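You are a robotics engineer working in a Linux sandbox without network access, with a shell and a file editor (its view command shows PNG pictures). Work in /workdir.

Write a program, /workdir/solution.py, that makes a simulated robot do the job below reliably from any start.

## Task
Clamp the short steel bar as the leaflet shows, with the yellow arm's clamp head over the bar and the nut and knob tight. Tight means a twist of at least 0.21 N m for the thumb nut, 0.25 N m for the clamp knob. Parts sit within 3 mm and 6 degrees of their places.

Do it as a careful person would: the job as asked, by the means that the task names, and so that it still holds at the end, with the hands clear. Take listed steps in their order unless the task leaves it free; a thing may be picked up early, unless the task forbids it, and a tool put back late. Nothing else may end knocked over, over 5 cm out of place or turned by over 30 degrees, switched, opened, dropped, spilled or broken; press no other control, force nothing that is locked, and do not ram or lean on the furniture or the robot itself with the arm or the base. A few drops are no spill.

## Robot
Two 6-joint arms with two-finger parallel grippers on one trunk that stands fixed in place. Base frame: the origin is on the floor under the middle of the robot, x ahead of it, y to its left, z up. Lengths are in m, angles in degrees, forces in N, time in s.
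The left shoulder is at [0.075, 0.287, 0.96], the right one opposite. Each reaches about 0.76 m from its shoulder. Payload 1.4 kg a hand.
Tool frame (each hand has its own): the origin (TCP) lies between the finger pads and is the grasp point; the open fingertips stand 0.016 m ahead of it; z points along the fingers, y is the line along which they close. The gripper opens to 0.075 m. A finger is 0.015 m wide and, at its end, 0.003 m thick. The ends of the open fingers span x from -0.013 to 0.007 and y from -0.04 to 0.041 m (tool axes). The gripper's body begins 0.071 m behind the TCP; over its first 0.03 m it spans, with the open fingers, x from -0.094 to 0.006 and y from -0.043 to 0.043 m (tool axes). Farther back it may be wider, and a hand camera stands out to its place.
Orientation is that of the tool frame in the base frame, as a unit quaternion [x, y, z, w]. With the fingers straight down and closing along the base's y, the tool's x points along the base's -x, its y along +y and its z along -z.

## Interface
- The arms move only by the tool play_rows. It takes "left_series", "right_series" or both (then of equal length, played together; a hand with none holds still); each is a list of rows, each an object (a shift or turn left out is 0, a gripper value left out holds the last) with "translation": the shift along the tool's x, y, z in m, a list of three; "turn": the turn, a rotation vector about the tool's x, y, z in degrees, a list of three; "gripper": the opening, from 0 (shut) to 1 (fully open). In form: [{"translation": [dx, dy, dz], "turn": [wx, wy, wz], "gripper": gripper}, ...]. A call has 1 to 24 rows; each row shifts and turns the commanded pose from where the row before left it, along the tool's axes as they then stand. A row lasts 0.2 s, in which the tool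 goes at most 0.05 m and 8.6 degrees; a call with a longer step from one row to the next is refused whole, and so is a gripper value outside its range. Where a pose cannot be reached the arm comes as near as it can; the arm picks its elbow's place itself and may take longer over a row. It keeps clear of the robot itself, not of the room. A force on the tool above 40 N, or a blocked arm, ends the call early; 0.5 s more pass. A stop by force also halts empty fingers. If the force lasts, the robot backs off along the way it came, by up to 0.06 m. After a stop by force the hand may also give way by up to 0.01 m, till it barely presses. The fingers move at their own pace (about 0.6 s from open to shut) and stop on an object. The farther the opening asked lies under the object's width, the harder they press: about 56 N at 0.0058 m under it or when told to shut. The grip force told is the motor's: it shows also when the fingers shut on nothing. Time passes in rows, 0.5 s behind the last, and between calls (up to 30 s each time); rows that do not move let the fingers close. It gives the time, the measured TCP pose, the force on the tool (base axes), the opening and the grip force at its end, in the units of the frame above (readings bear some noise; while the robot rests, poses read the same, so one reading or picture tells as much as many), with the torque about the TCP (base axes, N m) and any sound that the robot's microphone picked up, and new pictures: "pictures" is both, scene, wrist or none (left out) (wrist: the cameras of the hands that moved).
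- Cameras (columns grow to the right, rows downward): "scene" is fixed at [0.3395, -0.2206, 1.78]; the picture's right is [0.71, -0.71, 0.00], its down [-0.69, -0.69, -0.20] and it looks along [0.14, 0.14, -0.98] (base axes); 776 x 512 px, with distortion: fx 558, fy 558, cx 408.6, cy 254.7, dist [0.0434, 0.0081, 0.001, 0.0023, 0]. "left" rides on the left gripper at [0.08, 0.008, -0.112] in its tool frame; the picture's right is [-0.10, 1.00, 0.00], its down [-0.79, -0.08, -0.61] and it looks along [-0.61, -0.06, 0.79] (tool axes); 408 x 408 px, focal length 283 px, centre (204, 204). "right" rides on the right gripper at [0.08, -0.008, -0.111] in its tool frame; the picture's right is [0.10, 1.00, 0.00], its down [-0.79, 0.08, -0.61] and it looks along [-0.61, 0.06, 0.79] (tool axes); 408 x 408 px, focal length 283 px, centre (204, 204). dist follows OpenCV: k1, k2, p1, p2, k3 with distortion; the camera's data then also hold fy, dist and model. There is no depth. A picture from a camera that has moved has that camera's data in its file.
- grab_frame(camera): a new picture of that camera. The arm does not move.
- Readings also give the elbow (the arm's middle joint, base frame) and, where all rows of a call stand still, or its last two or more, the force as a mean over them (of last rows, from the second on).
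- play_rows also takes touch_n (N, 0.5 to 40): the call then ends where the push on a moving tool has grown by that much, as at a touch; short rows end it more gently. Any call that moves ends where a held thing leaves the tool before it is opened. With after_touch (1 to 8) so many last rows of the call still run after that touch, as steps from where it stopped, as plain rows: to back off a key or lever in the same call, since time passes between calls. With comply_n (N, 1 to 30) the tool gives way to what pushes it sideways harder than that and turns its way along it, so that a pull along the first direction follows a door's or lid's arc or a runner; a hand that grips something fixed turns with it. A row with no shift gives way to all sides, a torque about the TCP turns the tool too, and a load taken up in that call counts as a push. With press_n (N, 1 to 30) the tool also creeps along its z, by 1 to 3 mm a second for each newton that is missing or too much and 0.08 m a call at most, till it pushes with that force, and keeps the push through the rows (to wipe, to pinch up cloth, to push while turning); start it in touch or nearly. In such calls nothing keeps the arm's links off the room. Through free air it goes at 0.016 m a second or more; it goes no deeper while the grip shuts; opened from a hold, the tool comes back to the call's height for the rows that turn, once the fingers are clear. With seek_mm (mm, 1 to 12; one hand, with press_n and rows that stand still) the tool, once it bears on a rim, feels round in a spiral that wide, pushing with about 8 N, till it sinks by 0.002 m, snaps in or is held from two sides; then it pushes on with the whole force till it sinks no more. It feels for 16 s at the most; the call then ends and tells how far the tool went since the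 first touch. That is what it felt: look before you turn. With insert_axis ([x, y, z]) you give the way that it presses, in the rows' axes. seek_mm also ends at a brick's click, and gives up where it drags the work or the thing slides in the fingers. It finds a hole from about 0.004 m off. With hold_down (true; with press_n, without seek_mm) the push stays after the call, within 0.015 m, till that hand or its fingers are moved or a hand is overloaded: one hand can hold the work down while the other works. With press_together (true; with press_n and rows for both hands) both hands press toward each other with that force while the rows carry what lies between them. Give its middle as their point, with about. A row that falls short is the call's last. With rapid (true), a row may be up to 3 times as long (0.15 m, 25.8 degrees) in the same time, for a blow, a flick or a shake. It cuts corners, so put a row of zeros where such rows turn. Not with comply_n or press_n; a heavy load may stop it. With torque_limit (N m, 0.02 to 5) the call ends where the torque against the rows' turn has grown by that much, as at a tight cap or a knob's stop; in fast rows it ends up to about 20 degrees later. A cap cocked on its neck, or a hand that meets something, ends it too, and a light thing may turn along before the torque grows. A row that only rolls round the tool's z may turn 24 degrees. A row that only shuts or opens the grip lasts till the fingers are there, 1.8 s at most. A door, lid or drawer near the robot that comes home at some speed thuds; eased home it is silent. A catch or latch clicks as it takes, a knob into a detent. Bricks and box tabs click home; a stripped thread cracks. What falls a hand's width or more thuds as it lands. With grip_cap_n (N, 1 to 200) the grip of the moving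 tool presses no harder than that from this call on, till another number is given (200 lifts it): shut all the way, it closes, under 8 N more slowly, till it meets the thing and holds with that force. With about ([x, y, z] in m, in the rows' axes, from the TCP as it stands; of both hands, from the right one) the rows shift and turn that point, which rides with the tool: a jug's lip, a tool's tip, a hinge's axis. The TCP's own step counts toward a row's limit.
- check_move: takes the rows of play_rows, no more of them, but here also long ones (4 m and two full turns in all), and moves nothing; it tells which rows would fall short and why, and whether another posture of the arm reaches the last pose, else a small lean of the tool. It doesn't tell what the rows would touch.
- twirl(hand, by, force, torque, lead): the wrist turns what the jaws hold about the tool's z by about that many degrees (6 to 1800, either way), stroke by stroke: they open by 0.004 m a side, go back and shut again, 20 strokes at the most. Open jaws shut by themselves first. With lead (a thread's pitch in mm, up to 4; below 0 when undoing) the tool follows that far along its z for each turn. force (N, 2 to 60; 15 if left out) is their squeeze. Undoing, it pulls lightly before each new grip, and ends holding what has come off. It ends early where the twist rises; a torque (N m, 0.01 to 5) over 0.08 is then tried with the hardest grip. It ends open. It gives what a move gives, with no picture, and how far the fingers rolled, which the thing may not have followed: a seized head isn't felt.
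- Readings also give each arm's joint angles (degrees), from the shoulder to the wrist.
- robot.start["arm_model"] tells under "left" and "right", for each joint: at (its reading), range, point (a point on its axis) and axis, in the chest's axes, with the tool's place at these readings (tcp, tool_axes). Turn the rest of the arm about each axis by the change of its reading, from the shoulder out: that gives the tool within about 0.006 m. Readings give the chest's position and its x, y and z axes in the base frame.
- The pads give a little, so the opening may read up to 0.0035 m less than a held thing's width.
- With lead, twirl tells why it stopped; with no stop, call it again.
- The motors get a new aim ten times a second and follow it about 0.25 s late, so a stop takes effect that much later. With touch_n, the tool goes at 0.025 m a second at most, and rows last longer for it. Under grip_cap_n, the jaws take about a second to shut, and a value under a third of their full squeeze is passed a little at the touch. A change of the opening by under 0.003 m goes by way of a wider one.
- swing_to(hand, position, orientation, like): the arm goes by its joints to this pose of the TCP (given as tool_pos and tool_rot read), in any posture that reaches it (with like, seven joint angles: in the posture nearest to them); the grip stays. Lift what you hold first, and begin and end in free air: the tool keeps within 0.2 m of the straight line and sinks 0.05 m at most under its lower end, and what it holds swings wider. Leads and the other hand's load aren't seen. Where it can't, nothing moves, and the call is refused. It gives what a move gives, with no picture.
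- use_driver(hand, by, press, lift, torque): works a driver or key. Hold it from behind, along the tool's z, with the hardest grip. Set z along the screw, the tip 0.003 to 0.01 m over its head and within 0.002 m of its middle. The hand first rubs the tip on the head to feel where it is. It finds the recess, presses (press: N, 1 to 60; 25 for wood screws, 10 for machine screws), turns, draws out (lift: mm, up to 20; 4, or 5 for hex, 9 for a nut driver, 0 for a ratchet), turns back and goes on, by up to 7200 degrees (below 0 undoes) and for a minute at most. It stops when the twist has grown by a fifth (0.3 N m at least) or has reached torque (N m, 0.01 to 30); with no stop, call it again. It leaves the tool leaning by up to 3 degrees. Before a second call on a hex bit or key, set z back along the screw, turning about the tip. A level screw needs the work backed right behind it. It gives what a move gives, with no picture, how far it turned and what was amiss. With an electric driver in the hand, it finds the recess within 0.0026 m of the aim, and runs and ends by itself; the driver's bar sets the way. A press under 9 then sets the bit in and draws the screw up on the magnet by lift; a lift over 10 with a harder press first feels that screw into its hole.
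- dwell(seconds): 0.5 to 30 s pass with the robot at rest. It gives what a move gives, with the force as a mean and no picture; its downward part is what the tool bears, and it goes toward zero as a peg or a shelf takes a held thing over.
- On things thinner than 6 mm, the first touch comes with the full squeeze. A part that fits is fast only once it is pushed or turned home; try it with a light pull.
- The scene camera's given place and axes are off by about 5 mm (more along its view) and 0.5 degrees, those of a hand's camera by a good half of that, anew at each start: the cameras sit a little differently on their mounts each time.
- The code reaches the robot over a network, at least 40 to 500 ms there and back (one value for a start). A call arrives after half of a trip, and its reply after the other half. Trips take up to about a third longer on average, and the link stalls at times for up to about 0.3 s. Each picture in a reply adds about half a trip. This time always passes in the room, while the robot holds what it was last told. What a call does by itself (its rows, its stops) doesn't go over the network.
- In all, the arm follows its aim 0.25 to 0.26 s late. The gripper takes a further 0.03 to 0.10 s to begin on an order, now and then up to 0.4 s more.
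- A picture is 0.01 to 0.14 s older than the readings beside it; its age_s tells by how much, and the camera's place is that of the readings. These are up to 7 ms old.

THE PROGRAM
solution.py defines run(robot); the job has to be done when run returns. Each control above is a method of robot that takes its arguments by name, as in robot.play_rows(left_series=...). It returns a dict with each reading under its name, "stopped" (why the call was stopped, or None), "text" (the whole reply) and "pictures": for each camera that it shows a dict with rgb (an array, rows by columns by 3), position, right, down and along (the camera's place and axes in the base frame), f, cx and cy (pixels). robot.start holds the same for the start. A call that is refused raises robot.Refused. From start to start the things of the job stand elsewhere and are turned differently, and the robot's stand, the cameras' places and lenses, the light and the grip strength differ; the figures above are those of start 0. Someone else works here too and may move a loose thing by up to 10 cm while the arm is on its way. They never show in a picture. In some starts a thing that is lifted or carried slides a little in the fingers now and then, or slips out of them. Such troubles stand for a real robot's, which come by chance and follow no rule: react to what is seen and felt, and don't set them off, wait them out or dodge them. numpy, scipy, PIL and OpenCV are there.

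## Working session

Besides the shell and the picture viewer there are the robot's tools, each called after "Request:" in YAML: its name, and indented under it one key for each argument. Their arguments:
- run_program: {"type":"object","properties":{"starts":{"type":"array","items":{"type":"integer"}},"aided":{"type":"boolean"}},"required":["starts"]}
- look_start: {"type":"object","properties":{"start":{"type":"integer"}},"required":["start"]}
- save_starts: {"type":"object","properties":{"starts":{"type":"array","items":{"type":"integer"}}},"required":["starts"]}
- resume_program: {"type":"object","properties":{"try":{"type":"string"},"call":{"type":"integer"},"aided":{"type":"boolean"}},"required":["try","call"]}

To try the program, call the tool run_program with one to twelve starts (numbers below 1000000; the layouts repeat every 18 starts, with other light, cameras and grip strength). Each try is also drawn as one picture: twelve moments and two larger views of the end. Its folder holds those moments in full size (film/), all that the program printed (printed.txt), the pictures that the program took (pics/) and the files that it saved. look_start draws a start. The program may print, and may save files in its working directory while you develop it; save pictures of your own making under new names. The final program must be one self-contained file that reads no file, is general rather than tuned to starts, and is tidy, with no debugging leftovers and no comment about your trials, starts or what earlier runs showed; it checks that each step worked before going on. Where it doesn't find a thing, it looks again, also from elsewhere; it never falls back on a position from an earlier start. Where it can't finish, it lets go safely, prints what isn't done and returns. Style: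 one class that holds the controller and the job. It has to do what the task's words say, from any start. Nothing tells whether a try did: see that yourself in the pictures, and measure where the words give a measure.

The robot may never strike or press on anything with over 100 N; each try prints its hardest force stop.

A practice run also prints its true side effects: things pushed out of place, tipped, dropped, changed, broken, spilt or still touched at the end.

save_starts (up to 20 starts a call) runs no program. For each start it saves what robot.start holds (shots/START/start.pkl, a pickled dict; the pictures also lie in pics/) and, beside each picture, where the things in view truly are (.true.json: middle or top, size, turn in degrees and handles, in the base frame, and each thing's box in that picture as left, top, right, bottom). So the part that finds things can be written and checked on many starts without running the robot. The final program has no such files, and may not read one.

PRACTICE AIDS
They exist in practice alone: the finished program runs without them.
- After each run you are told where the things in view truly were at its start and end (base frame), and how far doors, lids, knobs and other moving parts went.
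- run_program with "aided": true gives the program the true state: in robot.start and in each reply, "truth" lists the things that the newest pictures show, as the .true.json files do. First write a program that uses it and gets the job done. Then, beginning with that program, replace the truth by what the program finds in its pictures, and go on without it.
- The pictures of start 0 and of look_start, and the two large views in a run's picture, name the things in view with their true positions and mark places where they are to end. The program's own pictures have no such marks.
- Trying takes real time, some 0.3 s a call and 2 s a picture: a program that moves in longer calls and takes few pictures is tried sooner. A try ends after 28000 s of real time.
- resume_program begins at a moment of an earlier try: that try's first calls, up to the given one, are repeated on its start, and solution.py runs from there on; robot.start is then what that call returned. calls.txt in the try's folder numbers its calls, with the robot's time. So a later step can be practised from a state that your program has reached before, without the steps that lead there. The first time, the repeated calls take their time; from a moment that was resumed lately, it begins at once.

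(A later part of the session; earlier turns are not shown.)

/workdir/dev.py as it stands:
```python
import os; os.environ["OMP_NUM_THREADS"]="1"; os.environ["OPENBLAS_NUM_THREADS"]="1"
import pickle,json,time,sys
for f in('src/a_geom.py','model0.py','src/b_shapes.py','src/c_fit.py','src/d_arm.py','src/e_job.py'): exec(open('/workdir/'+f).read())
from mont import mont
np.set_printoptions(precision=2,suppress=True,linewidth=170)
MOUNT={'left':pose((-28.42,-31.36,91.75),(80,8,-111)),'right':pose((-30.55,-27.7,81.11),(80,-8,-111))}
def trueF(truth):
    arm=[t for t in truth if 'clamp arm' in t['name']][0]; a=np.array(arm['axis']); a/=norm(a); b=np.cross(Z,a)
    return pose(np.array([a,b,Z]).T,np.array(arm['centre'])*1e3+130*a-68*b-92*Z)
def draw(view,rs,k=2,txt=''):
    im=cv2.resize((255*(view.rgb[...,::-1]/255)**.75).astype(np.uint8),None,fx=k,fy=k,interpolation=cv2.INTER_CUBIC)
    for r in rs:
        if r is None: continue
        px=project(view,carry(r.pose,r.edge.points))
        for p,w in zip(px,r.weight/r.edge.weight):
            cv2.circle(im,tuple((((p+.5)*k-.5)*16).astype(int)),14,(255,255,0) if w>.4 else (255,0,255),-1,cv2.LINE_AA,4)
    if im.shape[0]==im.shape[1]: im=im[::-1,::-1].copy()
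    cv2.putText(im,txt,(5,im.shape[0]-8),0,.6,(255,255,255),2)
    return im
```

```bash
cd /workdir; cat cfg.py; cat stub.py; cat harness.py; cat ev o build; wc -l src/*
```

```text
START=int(os.getcwd().split('start')[-1])
def job(s):
    s.rng=np.random.default_rng(START); k=START-300
    if k>=3: s.turn_till=lambda *a:None
    if k<3: s.only=(0,2,3,4); s.tumbles={'vee block':2,'end stop':1}
    elif k<6: s.only=(0,4,5); s.tumbles={'thumb nut':2}
    elif k<8: s.only=(0,7,8); s.drops={'index pin':1}
    elif k<10: s.only=(0,2,3,6,7,9); s.drops={'steel bar':1,'ram':1}
    else: s.only=(0,1,7,10); s.tumbles={'clamp knob':2}
    s.work()
import sys; sys.path.insert(0,'/workdir')
from harness import run
"""Development wrapper: logs, overlay pictures, checkpoints.  cfg.py says what to do."""
from dev import *
import functools, traceback
class Proxy:
    def __init__(s, robot, log): s.r=robot; s.start=robot.start; s.Refused=robot.Refused; s.n=0; s.log=log
    def __getattr__(s,k):
        f=getattr(s.r,k)
        def g(**kw):
            try: r=f(**kw)
            except s.Refused as e: s.log(f'REFUSED {k} {e}'); raise
            s.n+=1; s.truth=r.get('truth'); r['_call']=k; r['_kw']=kw; return r
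        return g
def fmt(x):
    if isinstance(x,np.ndarray):
        if x.shape==(4,4): return '<%.1f %.1f %.1f y%.0f t%.0f>'%(*x[:3,3],heading(x[:3,0]),np.degrees(np.arccos(min(1,abs(x[2,2])))))
        return str(x.round(1)) if x.size<9 else '[..]'
    if isinstance(x,Record):
        if hasattr(x,'name'): return x.name
        if hasattr(x,'direct'): return f'move({x.hand.name} lean{x.grip.lean} w{x.grip.width} cost{x.cost:.1f} to{fmt(x.target)} {"direct" if x.direct else "relay"})'
        if hasattr(x,'way'): return f'rake({x.hand.name} cost{x.cost:.1f} way{fmt(x.way)} {fmt(x.tool)})'
        if hasattr(x,'sweep'): return f'stroke({x.hand.name} cost{x.cost:.1f} sweep{x.sweep} {fmt(x.tool)})'
        if hasattr(x,'share'): return 'fit(%.2f %.0f)'%(x.share,getattr(x,'matched',0))
        return 'rec'
    if isinstance(x,float): return '%.2f'%x
    if isinstance(x,(list,tuple)): return '['+','.join(fmt(i) for i in x[:4])+']'
    if callable(x): return 'fn'
    return str(x)
NAMES={'steel bar':'short steel bar','ram':'small ram'}
QUIET={'take','told_tool','shoulder','misreading','tool','mount','camera','angles','sensitivity','learn','bodies','own_bodies','surroundings','view','masks','sight','leeway','levelled','coverage','try_pose','floor','headings','obstacles','gaps','costs','grasps','play','glide','line','new_hand','part','spot','jaws','slide','load','holding','carried','ways','rest_height','guesses','other','observe','lead','coax','check_grip','lose','base','hops','sits','scrub','move_part','let_go','bring','release','gauge','height','swing','swung','swept','fits_at','steps','work','fit_in','run_down','loosely','perches','approach','route'}
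class Dev(BarClamp):
    def __init__(s,robot,verbose=1):
        s.f=open('out.txt','w',buffering=1); s.g=open('replies.txt','w',buffering=1); s.depth=0; s.F=None; s.truth={}; s.verbose=verbose; s.base_n=0; s.t0=time.process_time()
        os.makedirs('dbg',exist_ok=True); os.makedirs('ck',exist_ok=True)
        super().__init__(Proxy(robot,s.log))
    def log(s,*a): print(' '*s.depth+' '.join(fmt(x) for x in a),file=s.f)
    def n(s): return s.robot.n+s.base_n
    def overlay(s,h):
        v=h.view; k=2
        im=cv2.resize((255*(v.rgb[...,::-1]/255)**.75).astype(np.uint8),None,fx=k,fy=k,interpolation=cv2.INTER_CUBIC)
        bs=s.surroundings(h); up=s.camera(h)[2,:3]
        for i,(so,T) in enumerate(bs):
            if not len(so) or so[0].colour=='hand': continue
            try: e=outline(v,so,T,bs[:i]+bs[i+1:],up)
            except Exception: continue
            for p in project(v,carry(T,e.points)): cv2.circle(im,tuple((((p+.5)*k-.5)*16).astype(int)),12,(255,255,0),-1,cv2.LINE_AA,4)
        im=im[::-1,::-1].copy(); cv2.putText(im,f'{s.n()} {h.name}',(5,20),0,.7,(255,255,255),2)
        cv2.imwrite(f'dbg/{s.n():04d}{h.name[0]}.jpg',im)
        s.save(f'v{s.n():04d}{h.name[0]}',h)
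    def take(s,r):
        if hasattr(s,'parts'):
            s.n_=s.robot.n; s.robot.n-=1
            for h in s.hands:
                if h.view is not None: s.overlay(h)
            s.robot.n=s.n_
        super().take(r)
        tr=s.robot.truth if s.robot.n else r.get('truth')
        if tr:
            th=tr['things'] if isinstance(tr,dict) else tr
            if s.F is None and any('clamp arm' in t['name'] and t['now']==0 for t in th): s.F=trueF(th)
            s.truth=th
        if '_call' in r and not r.get('_seen'):
            r['_seen']=True; print('#',s.n(),r['_call'],json.dumps(r['_kw'],default=str)[:3000],'\n',r['text'],file=s.g)
            extra=[l for l in r['text'].split('\n') if 'joints allow' not in l and 'head pan' not in l and 'stops so far' not in l and not l.startswith(('clock','left_','right_','chest')) and l.strip() and 'picture' not in l.lower()]
            kw={k:v for k,v in r['_kw'].items() if k not in('left_series','right_series','pictures','position','orientation','hand','camera')}
            if r['stopped'] or kw or s.verbose>=2 or r['_call'] not in ('play_rows','grab_frame'):
                hn=r['_kw'].get('hand') or r['_kw'].get('camera') or ('left' if 'left_series' in r['_kw'] else 'right'); h=s.hands[hn=='right']
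                s.log(f'#{s.n()} {r["_call"]}',kw or '',s.tool(h),'F',np.array(r[hn+'_wrist_force']),'w%.1f'%h.opening,r['stopped'] or '',' | '.join(extra)[:300])
            elif extra: s.log(f'#{s.n()}',' | '.join(extra)[:200])
        return r
    def true_error(s,part,T):
        """estimate minus truth"""
        if s.F is None: return ''
        c=carry(T,part.kind.middle); ts=[t for t in s.truth if t['name']==NAMES.get(part.name,part.name)]
        if not ts: return ''
        t=min(ts,key=lambda t:norm(carry(inv(s.F),np.array(t['centre'])*1e3)-c)); tc=carry(inv(s.F),np.array(t['centre'])*1e3)
        return 'true %s y%.0f t%d err %s'%(tc.round(1),wrapped(t['yaw']-heading(s.F[:3,0])),t['tilt'],(c-tc).round(1))
    def accept(s,h,p,f):
        super().accept(h,p,f); s.log('=',p,p.pose,'up%.0f sh%.2f cov%.2f ev%.0f'%(np.degrees(np.arccos(p.pose[2,2].clip(-1,1))),f.share,f.cover.share,f.evidence),s.true_error(p,p.pose))
    def play(s,h,path,*a,**k):
        todo=getattr(s,'drops',{})
        if h.held and len(path)>=6 and not k.get('torque_limit') and todo.get(h.held.part.name) and s.rng.random()<.6:
            todo[h.held.part.name]-=1; n=s.rng.integers(3,len(path)+1); poses=frames([h.aim,*path[:n]])[-1]
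            rows=[r for A,B in zip(poses,poses[1:]) for r in rows_between(A,B)][:22]; h.aim=path[n-1]
            rows[-2]['gripper']=1.; s.take(s.robot.play_rows(**{h.name+'_series':rows},pictures='none')); s.anchor(h)
            s.log('FORCED DROP',h.held.part,s.load(h)); s.check_grip(h,False)
        q=h.angles; r=super().play(h,path,*a,**k)
        if getattr(s,'cinching',None) is not None: s.log(f'cinch #{s.n()} M',str(np.array(s.reply[h.name+'_moment'])),'F',np.array(s.reply[h.name+'_wrist_force']),'hd %.1f'%heading(s.tool(h)[:3,1]))
        if s.verbose==1.5: s.log(f'#{s.n()}',s.tool(h)[:3,3],'aim-q',str((path[-1]-h.angles).round(2)),'dq',str((h.angles-q).round(2)),'F',np.array(s.reply[h.name+'_wrist_force']))
        return r
    def lift(s,h):
        r=super().lift(h); todo=getattr(s,'tumbles',{})
        if r and todo.get(h.held.part.name):
            todo[h.held.part.name]-=1; T=s.tool(h); best=None
            for a in s.rng.permutation([-80,-65,-50,50,65,80]):
                U=shift(z=10)@T@pose(Y*a)
                if s.costs(h,U[None],30,T[:3,3])[0]<np.inf: best=U; break
            if best is not None: s.slide(h,best)
            s.take(s.robot.play_rows(**{h.name+'_series':[{'gripper':1.},{},{}]},pictures='none'))
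            s.log('FORCED TUMBLE',h.held.part,s.load(h)); s.check_grip(h,False)
        return r
    def identify(s,p):
        super().identify(p); s.log('IDENT',p,p.pose,'up%.0f'%np.degrees(np.arccos(p.pose[2,2].clip(-1,1))),s.true_error(p,p.pose))
    def learn(s,h,f,where,*a):
        t=s.tool(h); super().learn(h,f,where,*a)
        if not a: s.log('fix',f,'tool moved',s.tool(h)[:3,3]-t[:3,3])
    def sight_load(s,h,*a,**k):
        r=super().sight_load(h,*a,**k); T=s.camera(h)@h.held.seen
        s.log('load',T,'inhand',twist_between(inv(h.held.grip.tool),s.mount(h)@h.held.seen),'w%.1f'%h.opening,s.true_error(h.held.part,T)); return r
    def gauge(s,h,solids,where,axis):
        r=super().gauge(h,solids,where,axis); t=''
        if solids is CARRIAGE: t=[round(x['now']*1e3-130,2) for x in s.truth if 'clamp arm' in x['name']]
        else: t=s.true_error([p for p in s.parts if p.kind.solids is solids][0],r)
        s.log(f'gauge @{s.n()}',where[:3,3],'->',r[:3,3],'MISSED' if r is where else '',t); return r
    def sits(s,h,p,goal):
        r=super().sits(h,p,goal); m=pose(at=p.kind.middle); f=s.sight(h,p.kind.solids,goal,spread(3,2,m),3)
        s.log(f'sits {r} @{s.n()}',f,f and twist_between(goal@m,s.camera(h)@f.pose@m),s.true_error(p,goal)); return r
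    def scrub(s,h,goal,depth,*a):
        n=s.n(); r=super().scrub(h,goal,depth,*a); s.log(f'scrub {r} {s.n()-n} steps @{s.n()} depth {depth:.1f}',(s.load(h)-goal)[:3,3]); return r
    def steps(s):
        def go(name,f):
            try: f()
            except Exception as e: s.log('Trouble',e) if isinstance(e,Trouble) else s.log(traceback.format_exc()); raise
            s.mark(name.replace(' ','_'))
        every=[(name,functools.partial(go,name,f)) for name,f in super().steps()]
        return [x for i,x in enumerate(every) if i in getattr(s,'only',range(99))]
    def cinch(s,part,stroke,seat):
        s.cinching=part; s.log('stroke',stroke.hand,'q',stroke.hand.angles)
        try: return super().cinch(part,stroke,seat)
        finally: s.cinching=None
    def save(s,name,viewer=None):
        def hand(h):
            d=dict(vars(h))
            d['view']=None if h is not viewer else Record(**{k:(v.astype(np.float16) if k=='rgb' else v) for k,v in vars(h.view).items() if k!='masks'})
            if h.held: d['held']=dict(vars(h.held),part=[p is h.held.part for p in s.parts].index(True))
            return d
        d={k:v for k,v in vars(s).items() if k not in('f','g','robot','hands','parts','reply','depth','verbose','t0','frame','cinching','rng')}
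        d.update(base_n=s.n(),_hands=[hand(h) for h in s.hands],_parts=[{k:v for k,v in vars(p).items() if k!='kind'} for p in s.parts],_frame=len(s.frame))
        pickle.dump(d,open(f'ck/{name}.pkl','wb'))
    def restore(s,path):
        d=pickle.load(open(path,'rb'))
        for p,q in zip(s.parts,d.pop('_parts')): vars(p).update(q)
        for h,q in zip(s.hands,d.pop('_hands')):
            vars(h).update(q)
            if h.view is not None: h.view.rgb=h.view.rgb.astype(np.float32)
            if h.held: h.held=Record(**dict(q['held'],part=s.parts[q['held']['part']]))
        n=d.pop("_frame"); d.pop("base",0); vars(s).update(d)
        s.frame=[] if not n else FIXTURE if s.carriage is not None else FIXTURE+carriage_solids(s.station)
    def mark(s,name):
        s.save(name); s.log(f'=== CHECKPOINT {name} call {s.n()} clock {s.reply["clock"]} cpu {time.process_time()-s.t0:.0f}')
def wrap(name,f):
    @functools.wraps(f)
    def g(s,*a,**k):
        s.log(f'>{name}',*a,*[f'{x}={fmt(y)}' for x,y in k.items()],f'@{s.n()}') if name not in BRIEF else None
        s.depth+=1; t=time.process_time()
        try: r=f(s,*a,**k)
        finally: s.depth-=1
        t=time.process_time()-t
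        if name in BRIEF:
            if name=='settle': s.log(f'settle {r} @{s.n()}',s.tool(a[0])[:3,3]-a[1][:3,3])
            elif name=='travel': s.log(f'travel @{s.n()}',a[0],a[1],r)
            elif r is False or t>3: s.log(name,*a[1:2],r,f'@{s.n()} {t:.1f}s')
        elif r is not None or t>3: s.log(f'<{name}',r,f'{t:.1f}s')
        return r
    return g
BRIEF={'settle','travel','accept','sight_fixture','sight_fingers','track','sight_load','scan','anchor','park'}
for name,f in vars(BarClamp).items():
    if callable(f) and not isinstance(f,staticmethod) and not name.startswith('_') and name not in QUIET: setattr(Dev,name,wrap(name,getattr(Dev,name)))
def offline(path):
    class R: start=pickle.load(open('/workdir/shots/0/start.pkl','rb')); Refused=Exception
    cwd=os.getcwd(); os.makedirs('/tmp/off',exist_ok=True); os.chdir('/tmp/off'); s=Dev(R()); os.chdir(cwd); s.f=sys.stdout
    if path: s.restore(path)
    return s
def run(robot):
    g=dict(globals()); exec(open('/workdir/cfg.py').read(),g)
    start=robot.start
    if g.get('RESUME'):
        class R:
            start=pickle.load(open('/workdir/shots/0/start.pkl','rb')); Refused=robot.Refused
            def __getattr__(s,k): return getattr(robot,k)
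        s=Dev(R(),g.get('VERBOSE',1)); s.restore(g['RESUME']); s.reply=start
    else: s=Dev(robot,g.get('VERBOSE',1))
    try: g['job'](s)
    except Exception: s.log(traceback.format_exc()); print(traceback.format_exc().strip().split("\n")[-1][:200])
    for h in s.hands:
        if h.view is not None: s.overlay(h)
    s.mark('end')
#!/bin/bash
# ev n : events of the last n runs
for d in $(ls -d /workdir/runs/* | tail -${1:-1}); do echo "== $d"; grep -E "${P:-FORCED|left the tool|stopped in|out of reach|Error|Trouble|REFUSED|relay\) [0-9]|pick False|sits False|<rake_plan|>put_back|CHECKPOINT end |w7[45]\.[0-9] *$}" $d/out.txt | grep -v "torque_limit" | sed 's/=== CHECKPOINT/CK/; s/^ *//; s/play_rows//' | cut -c1-${W:-110}; done
#!/bin/bash
# o [pattern] : latest run's log from the first line that matches
d=${D:-$(ls -d /workdir/runs/* | tail -1)}; echo $d
awk -v p="${1:-.}" 'f||$0~p{f=1;print}' $d/out.txt | cut -c1-${W:-220} | head -${2:-80}
#!/bin/bash
# build: solution.py from src
python3 - <<'P'
t='\n\n\n'.join(open('/workdir/src/'+f).read().strip('\n') for f in('a_geom.py','b_shapes.py','c_fit.py','d_arm.py','e_job.py'))+'\n'
open('/workdir/solution.py','w').write(t)
P
  157 src/a_geom.py
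  126 src/b_shapes.py
  257 src/c_fit.py
   80 src/d_arm.py
 1122 src/e_job.py
 1742 total
```

```bash
cd /workdir; cat src/e_job.py
```

```text
# ---------------------------------------------------------------- the controller and the job

BENCH_HEIGHT = 740
HOVER = 45
FIRST_STROKE = 80
# Where to try a close fit next: along the line of sight, which is the least certain, and across it.
HOPS = [(0, 0), (-1.4, 0), (1.4, 0), (0, 1), (0, -1), (-2.8, 0), (2.8, 0), (-1.4, -1), (1.4, 1), (-4.2, 0), (4.2, 0)]
TIGHT = 0.58  # N m as the wrist reads it, the friction of its own joints included
# What an arm's readings may be off by: joint zeros, sag, backlash, its base, its camera's mount, and the rest.
ARM_DOUBT = [[1.6] * 6, [0, 0.25, 0.25, 0.25, 0.15, 0], [0.06] + [0.04] * 5, [0.4] * 3 + [3] * 3,
             [0.25] * 3 + [2, 2, 3.2], [0.15] * 3 + [0.7] * 3]
BACKLASH = np.array([-0.14, -0.04, 0, -0.03, -0.07, -0.03])
EXACT = spread(0.02, 0.05)


class Trouble(Exception):
    """A step that did not work out."""


class Dropped(Trouble):
    """A part has left the fingers."""


class Stuck(Trouble):
    """A part that is still in the fingers does not go where it belongs."""


class BarClamp:
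    def __init__(self, robot):
        self.robot = robot
        self.fixture = shift(z=BENCH_HEIGHT)
        self.errors = np.zeros((13, 6))
        self.doubt = np.diag(np.ravel([[0.1, 0.1, 10, 60, 60, 15]] + 2 * ARM_DOUBT) ** 2 + 1e-8)
        self.hands = [self.new_hand("left", 1, 1), self.new_hand("right", -1, 7)]
        self.take(robot.start)
        self.frame = []
        self.carriage = None
        self.station = PARKED
        kinds = part_kinds()
        self.parts = [Record(name=name, kind=kinds[name], pose=None, last=None, seated=False, astray=False)
                      for name in ["vee block", *kinds]]

    def new_hand(self, name, side, row):
        start = self.robot.start
        points = 1000 * (np.array(start["arm_model"][name]["point"]) + start["chest position"])
        shoulder, tool = shift(*points[0, :2], points[1, 2]), self.told_tool(start, name)
        angles = angles_for(inv(shoulder) @ tool)
        return Record(name=name, side=side, row=row, shoulder=shoulder, angles=angles, aim=angles, lash=np.zeros(6),
                      mount=inv(tool) @ view_of(start["pictures"][name]).told, view=None, held=None, parked=False,
                      placed=False, shunned=[], push=np.zeros(6))

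    def part(self, name):
        return next(p for p in self.parts if p.name == name)

    def other(self, hand):
        return self.hands[hand is self.hands[0]]

    # ------------------------------------------------------------ where the hands truly are

    @staticmethod
    def told_tool(reply, name):
        return pose(Rotation.from_quat(reply[name + "_tool_rot"]).as_matrix(), 1000 * np.array(reply[name + "_tool_pos"]))

    def take(self, reply):
        """Takes in a reply; what was learnt of an arm's passing error fades as the arm moves."""
        self.reply = reply
        for hand in self.hands:
            picture = reply["pictures"].get(hand.name)
            hand.view = picture and view_of(picture)
            tool = hand.view.told @ inv(hand.mount) if picture else self.told_tool(reply, hand.name)
            angles = angles_for(inv(hand.shoulder) @ tool)
            moved, hand.angles = angles - hand.angles, angles
            hand.lash = np.clip(hand.lash + moved / 0.15, -1, 1)
            hand.opening = 1000 * reply[hand.name + "_width"]
            keep, passing = np.exp(-norm(moved) / 30 - 0.03 * (norm(moved) > 0.2)), 6 * (hand.row + 5) + np.arange(6)
            self.errors[hand.row + 5] *= keep
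            self.doubt[passing] *= keep
            self.doubt[:, passing] *= keep
            self.doubt[passing, passing] += (1 - keep ** 2) * np.square(ARM_DOUBT[5])
        return reply

    def base(self):
        return inv(twisted(self.fixture, self.errors[0]))

    def shoulder(self, hand):
        return self.base() @ twisted(hand.shoulder, self.errors[hand.row + 3])

    def misreading(self, hand, angles):
        zeros, sag, lash = self.errors[hand.row:hand.row + 3]
        return zeros + sag * leverage(frames(angles), 2 * Z) + (lash + BACKLASH) * hand.lash

    def tool(self, hand, angles=None):
        """The true pose of a hand's tool in the fixture's frame."""
        angles = hand.angles if angles is None else angles
        return twisted(self.shoulder(hand) @ frames(angles + self.misreading(hand, angles))[-1], self.errors[hand.row + 5])

    def mount(self, hand):
        return twisted(hand.mount, self.errors[hand.row + 4])

    def camera(self, hand):
        return self.tool(hand) @ self.mount(hand)

    def angles(self, hand, tool):
        """The readings at which the tool truly has this pose."""
        true = angles_for(inv(self.shoulder(hand)) @ twisted(tool, -self.errors[hand.row + 5]))
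        return np.clip(true - self.misreading(hand, true), *RANGES.T)

    def sensitivity(self, hand, where):
        """How a body's pose, as the hand's camera sees it, changes with each of the errors."""
        back, chain, H = inv(where), frames(hand.angles), np.zeros((13, 6, 6))
        shoulder, tool, camera = (-adjoint(back @ T) for T in (self.shoulder(hand), self.tool(hand), self.camera(hand)))
        joints = tool @ jacobian(chain)
        H[0] = adjoint(back)
        H[hand.row:hand.row + 6] = joints, joints * leverage(chain, 2 * Z), joints * hand.lash, shoulder, camera, tool
        return np.hstack(H)

    def learn(self, hand, found, where, leeway=EXACT):
        """A Kalman step from a fitted body that is known to stand at `where`, give or take `leeway`."""
        before, hand.placed = self.errors.copy(), True
        for _ in range(2):
            H = self.sensitivity(hand, where)
            gain = self.doubt @ H.T @ found.info @ inv(np.eye(6) + (H @ self.doubt @ H.T + leeway) @ found.info)
            miss = twist_between(inv(self.camera(hand)) @ where, found.pose) + H @ (self.errors - before).ravel()
            self.errors = before + (gain @ miss).reshape(before.shape)
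        self.doubt = self.doubt - gain @ H @ self.doubt
        self.doubt = (self.doubt + self.doubt.T) / 2

    # ------------------------------------------------------------ seeing

    def bodies(self, but=None):
        """All that stands on the bench, as (solids, pose) pairs."""
        every = [(self.frame, np.eye(4))] + [(p.kind.solids, p.pose) for p in self.parts if p.pose is not None]
        every += [(CARRIAGE, self.carriage)] if self.carriage is not None else []
        return [(solids, T) for solids, T in every if but is None or solids is not but[0] or T is not but[1]]

    def own_bodies(self, hand, load=True):
        """The hand and its load, in its camera's axes."""
        own = [(finger_solids(hand.opening, "hand", 0.8) + PALM, inv(self.mount(hand)))]
        return own + ([(hand.held.part.kind.solids, hand.held.seen)] if hand.held and load else [])

    def surroundings(self, hand, but=None, load=True):
        back, bodies = inv(self.camera(hand)), self.bodies(but) + [(TRUNK, self.base())]
        return [(solids, back @ T) for solids, T in bodies] + self.own_bodies(hand, load)

    def view(self, hand):
        if hand.view is None:
            self.take({**self.reply, "pictures": self.robot.grab_frame(camera=hand.name)["pictures"]})
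        return hand.view

    def masks(self, hand):
        view = self.view(hand)
        if not hasattr(view, "masks"):
            hidden = silhouette(view, self.own_bodies(hand), 3)
            view.masks = {name: mask & ~hidden for name, mask in colour_masks(view).items()} | {"any": ~hidden}
        return view.masks

    def sight(self, hand, solids, where, leeway, search=0, instead=None):
        """Fits a body that stands near `where` to the hand's picture."""
        view, H, camera = self.view(hand), self.sensitivity(hand, where), self.camera(hand)
        others = self.surroundings(hand, instead or (solids, where))
        return fit(view, solids, inv(camera) @ where, H @ self.doubt @ H.T + leeway, others, camera[2, :3], search)

    def sight_fingers(self, hand):
        """Learns how the camera sits on its mount from where the fingers show."""
        rows = 6 * (hand.row + 4) + np.arange(6)
        mount = self.mount(hand)
        H = -adjoint(mount) @ np.eye(self.errors.size)[rows]
        doubt = H @ self.doubt @ H.T + spread(0.2, 0.7)
        shield = [([box((-100, 14), (-90, 90), (-105, -52), "hand", 200)], inv(mount))]
        found = fit(self.view(hand), finger_solids(hand.opening, "finger"), inv(mount), doubt, shield,
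                    self.camera(hand)[2, :3], 3)
        if found and found.share > 0.15:
            gain = self.doubt @ H.T @ found.info @ inv(np.eye(6) + doubt @ found.info)
            self.errors += (gain @ twist_between(inv(mount), found.pose)).reshape(-1, 6)
            self.doubt = self.doubt - gain @ H @ self.doubt

    def sight_fixture(self, hand):
        """Puts the hand's place right by the fixture, if enough of that is in view."""
        where = np.eye(4)
        for search in (0, 5):
            view, H, camera = self.view(hand), self.sensitivity(hand, where), self.camera(hand)
            found = fit(view, self.frame, inv(camera), H @ self.doubt @ H.T + spread(0.1, 0.5),
                        self.surroundings(hand)[1:], camera[2, :3], search)
            if found is None or found.edge.weight.sum() < 50:
                return False
            if found.share > (0.33 if search else 0.45) and found.matched > 30:
                self.learn(hand, found, where)
                return True
        return False

    def find_fixture(self):
        solids = FIXTURE + carriage_solids(PARKED)
        for hand in self.hands:
            self.sight_fingers(hand)
        turns = [(hand, None) for hand in self.hands] + [(hand, swing * hand.side) for swing in (-30, 5, -55, 35)
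                                                         for hand in self.hands]
        for hand, swing in turns:
            if swing is not None:
                self.travel(hand, self.tool(hand, np.array([swing, 5, 62, 93, 0, 0])), opening=75)
            view, camera = self.view(hand), self.camera(hand)
            score, guess = guess_fixture(view, self.masks(hand), camera)
            found = score > 12 and fit(view, solids, inv(camera) @ guess, spread(3, (10, 10, 14), shift(-60, 60, 70)),
                                       self.own_bodies(hand), camera[2, :3], 6)
            if found and found.share > 0.42 and found.matched > 120:
                where = camera @ found.pose
                self.fixture = self.fixture @ pose(Z * heading(where[:3, 0]), (*where[:2, 3], 0))
                self.frame = solids
                return self.learn(hand, found, np.eye(4))
        raise Trouble("the fixture was not found")

    def loosely(self, part, where):
        """Whether a part may lie askew, as one that has fallen among the plate's ribs and screws."""
        return part.astray and self.floor(carry(where, part.kind.middle)) > 0

    def leeway(self, part, where, turn, move):
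        """How far a part that lies on a level face may be off."""
        spin = 0.01 if part.kind.round and abs(where[2, 2]) > 0.9 else turn
        tilt, rise = (3, 1.5) if self.loosely(part, where) else (0.3, 0.3)
        return spread((tilt, tilt, spin), (move, move, rise), pose(where[:3, :3].T, part.kind.middle))

    def levelled(self, hand, part, where, found):
        """The pose `where`, slid and turned on its level to where a fit has found the part."""
        seen, middle = self.camera(hand) @ found.pose, part.kind.middle
        result = pose(Z * heading((seen @ inv(where))[:3, 0])) @ where
        result[:2, 3] += (carry(seen, middle) - carry(result, middle))[:2]
        return seen if self.loosely(part, where) else result

    def coverage(self, hand, part, seen):
        """Which pixels a part should fill, and the share of them that show its colour."""
        view, masks = self.view(hand), self.masks(hand)
        rows, columns = np.nonzero(silhouette(view, [(part.kind.coloured, seen)]))
        pick = slice(None, None, 1 + len(rows) // 300)
        rays = rays_through(view, np.c_[columns, rows][pick])
        clear = cast([(part.kind.solids, seen)], rays)[0] < cast(self.surroundings(hand, (part.kind.solids, part.pose)), rays)[0]
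        clear &= masks["any"][rows, columns][pick]
        return Record(rows=rows, columns=columns, clear=clear.mean() if len(rows) else 0,
                      share=masks[part.kind.colour][rows, columns][pick][clear].mean() if clear.any() else 0)

    def try_pose(self, hand, part, where, turn, move, search):
        """Fits a part near a pose; gives the fit if both its edges and its colour agree."""
        found = self.sight(hand, part.kind.solids, where, self.leeway(part, where, turn, move), search,
                           (part.kind.solids, part.pose))
        if found is None or found.share < 0.28 * part.kind.contrast or found.matched < 5:
            return None
        found.cover, found.where = self.coverage(hand, part, found.pose), self.levelled(hand, part, where, found)
        found.evidence = max(found.merit, 1) * found.share * found.cover.share
        return found if found.cover.share > (0.1 if part.name == "ram" else 0.55) and found.cover.clear > 0.25 else None

    def accept(self, hand, part, found):
        self.learn(hand, found, found.where, self.leeway(part, found.where, 20, 20))
        part.pose = self.levelled(hand, part, found.where, found)

    def track(self, hand, part, move=4):
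        """Looks whether a part is still where it was, and puts its place right."""
        found = self.try_pose(hand, part, part.pose, 4, move, 3)
        if found:
            self.accept(hand, part, found)
        return bool(found)

    @staticmethod
    def lose(part, where):
        part.pose, part.last = None, where[:3, 3] * (1, 1, 0)

    def floor(self, point):
        """The height of the level face under a point."""
        if self.part("end stop").seated and abs(point[0]) < 14 and -126 < point[1] < -62:
            return STOP_TOP
        return PLATE_TOP if -190 < point[0] < 90 and abs(point[1]) < 135 else 0

    def spot(self, hand, part):
        """Searches the hand's picture for a part, in its holder or by patches of its colour; gives the fits, best first."""
        view, masks, camera, kind = self.view(hand), self.masks(hand), self.camera(hand), part.kind
        holder = self.part("holder").pose
        if part.name in ("index pin", "ram") and holder is not None:
            for x in (-30, 30):
                seat = holder @ shift(x, 0, 2 if part.name == "index pin" else 0)
                taken = any(p is not part and p.pose is not None and norm(p.pose[:2, 3] - seat[:2, 3]) < 10 for p in self.parts)
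                found = not taken and self.try_pose(hand, part, seat, 0, 1.5, 0)
                if found:
                    return [found]
        if part.name in ("index pin", "ram") and not part.astray:
            return []
        known = self.surroundings(hand, (kind.solids, part.pose))
< truncated lines 284-826 >
...'s picture shows a part at its goal."""
        middle, part.pose = pose(at=part.kind.middle), goal
        found = self.sight(hand, part.kind.solids, goal, spread(3, 2, middle), 3)
        if found is None or found.share < 0.28 * part.kind.contrast:
            return False
        off = twist_between(goal @ middle, self.camera(hand) @ found.pose @ middle)
        return norm(off[:3]) < 4 and norm(off[3:]) < 2.6 and self.coverage(hand, part, found.pose).share > 0.5

    def confirm(self, hand, part, goal):
        """Looks whether a part that has been let go lies at its goal; if that doesn't show, again from elsewhere."""
        for distance in (200, 240):
            if self.sits(hand, part, goal):
                return True
            part.pose = None
            self.look_at(carry(goal, part.kind.middle), distance, [hand], skip=(distance - 200) // 8, scan=False)
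        return self.sits(hand, part, goal)

    def release(self, hand):
        """Eases the arm, opens the fingers and lifts them clear."""
        held, hand.held = hand.held, None
        held.part.pose = self.camera(hand) @ held.seen
        self.let_go(hand, held.grip.width + 18)

    def let_go(self, hand, opening):
        self.play(hand, [hand.angles])
        self.jaws(hand, opening)
        self.slide(hand, shift(z=HOVER) @ self.tool(hand), picture=True)
        self.sight_fixture(hand)

    def reach(self, hand, tool, opening):
        """Brings the open fingers down round a thing that is fast on the fixture."""
        self.travel(hand, shift(z=HOVER) @ tool, opening)
        self.sight_fixture(hand)
        self.slide(hand, shift(z=30) @ tool)
        self.settle(hand, shift(z=28) @ tool, 2.5, 3)
        self.sight_fixture(hand)
        if not self.settle(hand, shift(z=28) @ tool, 4, 6):
            raise Trouble("a hand does not get to where it has to work")
        self.slide(hand, shift(z=2) @ tool, picture=True)

    def gauge(self, hand, solids, where, axis):
        """The pose of a thing that can only have moved along one axis; as it was, if the thing is not made out."""
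        self.sight_fixture(hand)
        leeway = spread((0.3, 0.3, 0.01), 0.4 + 1.6 * axis)
        found = self.sight(hand, solids, where, leeway, 3)
        if not found or found.share < 0.25:
            return where
        self.learn(hand, found, where, leeway)
        return pose(at=axis * (self.camera(hand) @ found.pose - where)[:3, 3]) @ where

    # ------------------------------------------------------------ screwing

    def swung(self, hand, tool):
        """How far the hand has turned clockwise from a pose."""
        return wrapped(-heading((self.tool(hand) @ inv(tool))[:3, 0]) - 90) + 90

    def swing(self, hand, axis, tool, angle, **options):
        """Turns the hand about the upright axis of a pose, till it stands so many degrees clockwise from `tool`."""
        now = self.swung(hand, tool)
        angles = np.linspace(now, angle, 2 + int(abs(angle - now) / 10))[1:]
        return self.glide(hand, [self.angles(hand, about(axis, a) @ tool) for a in angles], 30, **options)

    def start_thread(self, hand, goal):
        """Sets the held nut or knob on the top of its thread and turns it till a light pull no longer lifts it."""
        self.bring(hand, shift(z=30) @ goal)
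        for aim in self.hops(hand, goal):
            self.poise(hand, shift(z=4) @ aim)
            self.scrub(hand, aim, 0.5, 7, 1.5)
            tool = self.holding(hand, shift(z=self.height(hand, aim)) @ aim)
            self.swing(hand, aim, tool, FIRST_STROKE, force=-1.5 * Z)
            before = hand.angles
            self.slide(hand, shift(z=8) @ self.tool(hand), 3, force=1.5 * Z, picture=True)
            self.observe(hand)
            if self.height(hand, goal) < 3.5:
                return self.play(hand, [before] * 2)
            self.swing(hand, aim, shift(z=8) @ tool, 0)
        raise Stuck(f"the {hand.held.part.name} does not take on its thread")

    def stroke_plan(self, part, sweeps, care):
        """The hand, its grip and the angle that suit best for turning a part on its thread.

        `care` weighs the torque that the friction of the arm's own joints takes up."""
        options = []
        for hand in self.hands:
            angles = angles_for(inv(self.shoulder(hand)) @ part.pose @ part.kind.tools)
            drag = np.abs(angles - np.roll(angles, 1, 1)) @ (FRICTION / SOFTNESS) / 10
            work = self.grasps(hand, part, part.pose, 20, (0, -8)) + care * drag
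            coming = self.grasps(hand, part, part.pose, 20, (HOVER,))
            for sweep in sweeps:
                costs = self.swept(work, sweep) + 0.3 * coming + 300 / sweep + hand.parked
                best = np.unravel_index(costs.argmin(), costs.shape)
                options.append(Record(cost=costs[best], hand=hand, sweep=sweep, tool=part.kind.tools[best],
                                      opening=part.kind.grips[best[0]].width + 20))
        stroke = min(options, key=lambda o: o.cost)
        if stroke.cost == np.inf:
            raise Trouble(f"no hand can turn the {part.name}")
        return stroke

    def run_down(self, part, stroke, seat):
        """One light stroke; True if the part has met its seat."""
        self.jaws(stroke.hand, 0, squeeze=15)
        free = self.swing(stroke.hand, part.pose, part.pose @ stroke.tool, stroke.sweep, force=-0.5 * Z, torque_limit=0.2)
        return not free and part.pose[2, 3] < seat + 2.5

    def cinch(self, part, stroke, seat):
        """One hard stroke, twisting more and more; True once the wrist has twice felt the full torque on the seat."""
        hand, felt = stroke.hand, 0
        self.jaws(hand, 0)
        tool = self.tool(hand)
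        for torque in np.minimum(np.arange(0.5, 3, 0.1), 1.15):
            angle = self.swung(hand, tool)
            aim = self.lead(hand, self.angles(hand, about(part.pose, angle) @ tool), torque=-torque * Z)
            if angle > stroke.sweep or not self.play(hand, [aim] * 3):
                break
            arm = self.fixture[:3, :3] @ (self.tool(hand) - part.pose)[:3, 3] / 1000
            twist = self.reply[hand.name + "_moment"][2] + np.cross(arm, self.reply[hand.name + "_wrist_force"])[2]
            felt = felt + 1 if twist > TIGHT else 0
            if felt == 2 or twist > 1.5 * TIGHT:
                return part.pose[2, 3] < seat + 2.5
        return False

    def turn_till(self, done, part, stroke, seat, most):
        """Takes a fresh grip for stroke after stroke, of so many degrees in all, till one of them does it."""
        hand = stroke.hand
        self.reach(hand, part.pose @ stroke.tool, stroke.opening)
        for _ in range(most // stroke.sweep):
            part.pose = self.gauge(hand, part.kind.solids, part.pose, Z)
            self.settle(hand, part.pose @ stroke.tool, 2, 1.5, 3)
            if done(part, stroke, seat):
                return self.let_go(hand, stroke.opening)
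            self.play(hand, [hand.angles])
            self.jaws(hand, stroke.opening)
            self.swing(hand, part.pose, part.pose @ stroke.tool, 0, picture=True)
        raise Trouble(f"the {part.name} does not get tight")

    # ------------------------------------------------------------ the job

    def move_part(self, part, move, put, drop):
        """Makes one planned move; True if the part then sits at its goal."""
        hand = move.hand
        if not self.pick(part, move):
            return False
        try:
            (put if move.direct else self.set_down)(hand, move.target)
            self.release(hand)
        except Stuck:
            self.put_back(hand)
            return False
        except Dropped:
            if not move.direct or norm((part.last - move.target[:3, 3])[:2]) > 8:
                raise
        if move.direct and self.confirm(hand, part, shift(z=-drop) @ move.target):
            return True
        part.pose, part.astray = move.rest, True
        if move.direct or norm(twist_between(move.rest, move.target)[:3]) > 7 or not self.track(hand, part):
            self.lose(part, move.rest)
        return False

    def install(self, part, goal, put, drop=0, sweep=0):
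        """Fetches a part and puts it at its goal, or lets it drop the last bit.

        Begins again where the part is lost, dropped or badly seated."""
        goal = shift(z=drop) @ goal
        for hand in self.hands:
            hand.shunned = []
        for _ in range(12):
            self.search(part)
            if part.astray and part.last is not None:
                self.identify(part)
            move = self.plan(part, goal, sweep, 22) or self.plan(part, goal, sweep, 15)
            if move is None:
                self.rake(part)
                continue
            try:
                part.seated = self.move_part(part, move, put, drop)
            except Dropped:
                self.scan(move.hand)
            if part.seated:
                return
        raise Trouble(f"the {part.name} is not in its place")

    def fit_in(self, part, goal, mouths, drop=0):
        self.install(part, goal, partial(self.insert, mouths=np.array(mouths) - drop, short=drop), drop)

    def screw_on(self, part, top, seat):
        """Starts a part on its thread, runs it down to its seat and tightens it."""
        self.install(part, top, self.start_thread, sweep=FIRST_STROKE)
        self.turn_till(self.run_down, part, self.stroke_plan(part, (40, 60, 90, 120, 150, 160), 0.5), seat, 4000)
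        self.turn_till(self.cinch, part, self.stroke_plan(part, (30,), 15), seat, 800)

    def drag_arm(self, hand, tool):
        """Moves the gripped arm along the bridge to its station, with as much force as its friction asks for."""
        push = 4 * np.sign(-self.carriage[0, 3])
        for _ in range(20):
            way, before = -self.carriage[0, 3], self.tool(hand)
            if abs(way) < 0.4:
                return
            if abs(way) > 25:
                self.slide(hand, shift(-3 * np.sign(way)) @ tool, 8, force=push * X)
            else:
                self.coax(hand, shift(np.clip(way, -5, 5)) @ before, push * X)
            self.carriage = shift((self.tool(hand) - before)[0, 3]) @ self.carriage
            self.carriage = self.gauge(hand, CARRIAGE, self.carriage, X)
            left = -self.carriage[0, 3]
            if left * way < 0:
                push *= -0.7
            elif abs(way - left) < 0.4 * min(abs(way), 5):
                push = np.clip(push + np.sign(left) * (0.5 + 0.15 * min(abs(left), 5)), -15, 15)

    def slide_arm(self):
        """Takes the yellow arm by its beam and slides it between the white marks."""
        tools = np.array([grip(HANDLE, closing, lean, 23).tool for closing in (0, 180) for lean in LEANS])
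        for _ in range(4):
            self.frame, costs = FIXTURE, 0
            for x in (0, self.station / 2, self.station):
                self.carriage = shift(x)
                costs += np.array([self.costs(hand, shift(x) @ tools, 45, HANDLE + x * X, rises=(0, HOVER))
                                   for hand in self.hands])
            side, best = np.unravel_index(costs.argmin(), costs.shape)
            hand = self.hands[side]
            self.reach(hand, self.carriage @ tools[best], 45)
            self.carriage = self.gauge(hand, CARRIAGE, self.carriage, X)
            self.settle(hand, self.carriage @ tools[best], 1.5, 2)
            self.jaws(hand, 0)
            self.drag_arm(hand, tools[best])
            self.let_go(hand, 45)
            self.station, self.carriage = self.gauge(hand, CARRIAGE, self.carriage, X)[0, 3], None
            self.frame = FIXTURE + carriage_solids(self.station)
            if abs(self.station) < 1:
                return
        raise Trouble("the clamp arm is not between its marks")

    def survey(self):
        """Finds the fixture, and lets each hand learn its own place by it."""
        self.find_fixture()
        for hand in self.hands:
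            if hand.view is not None:
                self.scan(hand)
        for hand in reversed(self.hands):
            for skip in (0, 4, 8):
                self.look_at(np.array([-50 - 90 * hand.side, 0, 30]), 340, [hand], skip)
                if hand.placed:
                    break

    def gather(self):
        """Finds the small parts, and draws out those that no hand can grip, while the fixture is still bare."""
        for part in map(self.part, ("thumb nut", "clamp knob")):
            with suppress(Trouble):
                for _ in range(4):
                    self.search(part)
                    if min(self.grasps(hand, part, part.pose, 15).min() for hand in self.hands) < np.inf:
                        break
                    self.rake(part)

    def steps(self):
        """The leaflet's steps in their order, each with what it is to bring about."""
        far, near, stop, nut, bar, pin, ram, knob, _ = self.parts
        return [("fixture found", self.survey),
                ("parts within reach", self.gather),
                ("far vee block in its pocket", lambda: self.fit_in(far, shift(0, 38, PLATE_TOP), [4.5])),
                ("near vee block in its pocket", lambda: self.fit_in(near, shift(0, -38, PLATE_TOP), [4.5])),
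                ("end stop on its stud and dowel", lambda: self.fit_in(stop, shift(0, -94, PLATE_TOP), [35, 14])),
                ("thumb nut tight", lambda: self.screw_on(nut, shift(0, STUD, 45.4), 38.3)),
                ("bar in the vees at the stop", lambda: self.install(bar, shift(0, -2, 30.4), self.lay_bar)),
                ("clamp arm between its marks", self.slide_arm),
                ("index pin in", lambda: self.fit_in(pin, shift(self.station, PIN_HOLE, 86.2), [30, 17.8])),
                ("ram in the clamp head", lambda: self.fit_in(ram, shift(self.station, 0, 55.4), [61.4], drop=7)),
                ("clamp knob tight", lambda: self.screw_on(knob, shift(self.station, 0, 113.6), 106.3))]

    def stand_clear(self):
        """Sets down what a hand still holds, lets go and takes both hands out of the way."""
        for hand in sorted(self.hands, key=lambda h: h.parked):
            with suppress(Trouble, self.robot.Refused):
                if hand.held:
                    self.put_back(hand)
            with suppress(Trouble, self.robot.Refused):
                if not hand.parked:
                    hand.held = None
                    self.let_go(hand, min(hand.opening + 15, 75))
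                    self.park(hand)

    def work(self):
        steps = self.steps()
        try:
            while steps:
                steps[0][1]()
                steps.pop(0)
        except (Trouble, self.robot.Refused) as trouble:
            print(f"Stopped: {trouble}. Not done: {'; '.join(name for name, _ in steps)}.")
        else:
            print("The bar is clamped.")
        finally:
            self.stand_clear()


def run(robot):
    BarClamp(robot).work()
```

```bash
cd /workdir; sed -i 's/s.turn_till=lambda \*a:None/Dev.turn_till=lambda *a:None/' cfg.py; cat cfg.py; grep -E "IDENT|FORCED|CHECKPOINT end" runs/042_start30[012]/out.txt | cut -c1-200; diff stub.py solution.py
```

```text
START=int(os.getcwd().split('start')[-1])
def job(s):
    s.rng=np.random.default_rng(START); k=START-300
    if k>=3: Dev.turn_till=lambda *a:None
    if k<3: s.only=(0,2,3,4); s.tumbles={'vee block':2,'end stop':1}
    elif k<6: s.only=(0,4,5); s.tumbles={'thumb nut':2}
    elif k<8: s.only=(0,7,8); s.drops={'index pin':1}
    elif k<10: s.only=(0,2,3,6,7,9); s.drops={'steel bar':1,'ram':1}
    else: s.only=(0,1,7,10); s.tumbles={'clamp knob':2}
    s.work()
runs/042_start300/out.txt:   FORCED TUMBLE vee block <-349.1 79.4 40.2 y-149 t1>
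runs/042_start300/out.txt:  IDENT vee block <-347.5 76.9 -0.5 y31 t0> up0 true [-347.8   77.9   15. ] y30 t0 err [ 0.3 -1.  -0.3]
runs/042_start300/out.txt:   FORCED TUMBLE vee block <-323.1 94.5 56.9 y31 t51>
runs/042_start300/out.txt:  IDENT vee block <-319.3 95.1 -0.5 y31 t0> up0 true [-318.8   97.    15. ] y30 t0 err [-0.5 -1.9 -0.3]
runs/042_start300/out.txt:   FORCED TUMBLE end stop <-400.6 -72.8 65.5 y69 t51>
runs/042_start300/out.txt:  IDENT end stop <-397.6 -75.4 0.0 y84 t0> up0 true [-394.5  -74.8   13. ] y84 t0 err [-3.1 -0.6  0.1]
runs/042_start300/out.txt:  IDENT end stop <-419.0 -46.5 0.0 y98 t0> up0 true [-415.7  -45.1   13. ] y98 t0 err [-3.3 -1.4  0. ]
runs/042_start300/out.txt:=== CHECKPOINT end_stop_on_its_stud_and_dowel call 216 clock 504.9 cpu 149
runs/042_start300/out.txt:=== CHECKPOINT end call 220 clock 513.5 cpu 150
runs/042_start301/out.txt:   FORCED TUMBLE vee block <-248.4 -122.8 47.2 y-81 t0>
runs/042_start301/out.txt:  IDENT vee block <-245.0 -124.0 -0.5 y99 t0> up0 true [-244.6 -122.9   15. ] y99 t0 err [-0.4 -1.1 -0.3]
runs/042_start301/out.txt:   FORCED TUMBLE vee block <-246.8 -125.5 46.1 y99 t1>
runs/042_start301/out.txt:  IDENT vee block <-245.1 -124.8 -0.5 y99 t0> up0 true [-244.6 -124.3   15. ] y99 t0 err [-0.5 -0.5 -0.3]
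runs/042_start301/out.txt:   FORCED TUMBLE end stop <-283.4 75.5 52.5 y91 t51>
runs/042_start301/out.txt:  IDENT end stop <-285.9 75.5 0.0 y120 t0> up0 true [-286.3   64.5   27. ] y-80 t29 err [  0.4  11.  -14. ]
runs/042_start301/out.txt:  IDENT end stop <-286.0 75.4 0.0 y120 t0> up0 true [-286.3   64.5   27. ] y-80 t29 err [  0.3  10.9 -14. ]
runs/042_start301/out.txt:  IDENT end stop <-285.8 75.5 0.0 y120 t0> up0 true [-286.3   64.5   27. ] y-80 t29 err [  0.4  11.  -14. ]
runs/042_start301/out.txt:=== CHECKPOINT end_stop_on_its_stud_and_dowel call 276 clock 685.0 cpu 230
runs/042_start301/out.txt:=== CHECKPOINT end call 280 clock 694.4 cpu 231
runs/042_start302/out.txt:   FORCED TUMBLE vee block <-336.4 -15.9 76.8 y142 t51>
runs/042_start302/out.txt:  IDENT vee block <-329.4 -19.6 -0.5 y143 t0> up0 true [-329.  -22.   15.] y-37 t0 err [-0.4  2.4 -0.3]
runs/042_start302/out.txt:   FORCED TUMBLE vee block <-317.1 -9.0 59.6 y142 t50>
runs/042_start302/out.txt:  IDENT vee block <-312.2 0.3 12.2 y116 t90> up90 true [-294.    4.   12.] y-64 t90 err [-4.6  3.   0.2]
runs/042_start302/out.txt:  IDENT vee block <157.2 -94.9 12.2 y-120 t90> up90 true [143. -87.  12.] y60 t90 err [ 1.1 -0.3  0.2]
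runs/042_start302/out.txt:  IDENT vee block <162.9 -99.7 -0.5 y50 t0> up0 true [161. -99.  15.] y51 t0 err [ 1.9 -0.7 -0.3]
runs/042_start302/out.txt:  IDENT vee block <-344.5 -122.5 -0.5 y15 t0> up0 true [-341. -122.   15.] y-165 t0 err [-3.5 -0.5 -0.3]
runs/042_start302/out.txt:   FORCED TUMBLE end stop <-314.6 168.3 57.8 y162 t2>
runs/042_start302/out.txt:  IDENT end stop <-313.0 142.0 0.0 y155 t0> up0 true [-310.  142.   13.] y155 t0 err [-3.   0.   0.1]
runs/042_start302/out.txt:=== CHECKPOINT end_stop_on_its_stud_and_dowel call 234 clock 582.0 cpu 173
runs/042_start302/out.txt:=== CHECKPOINT end call 238 clock 589.9 cpu 174
```

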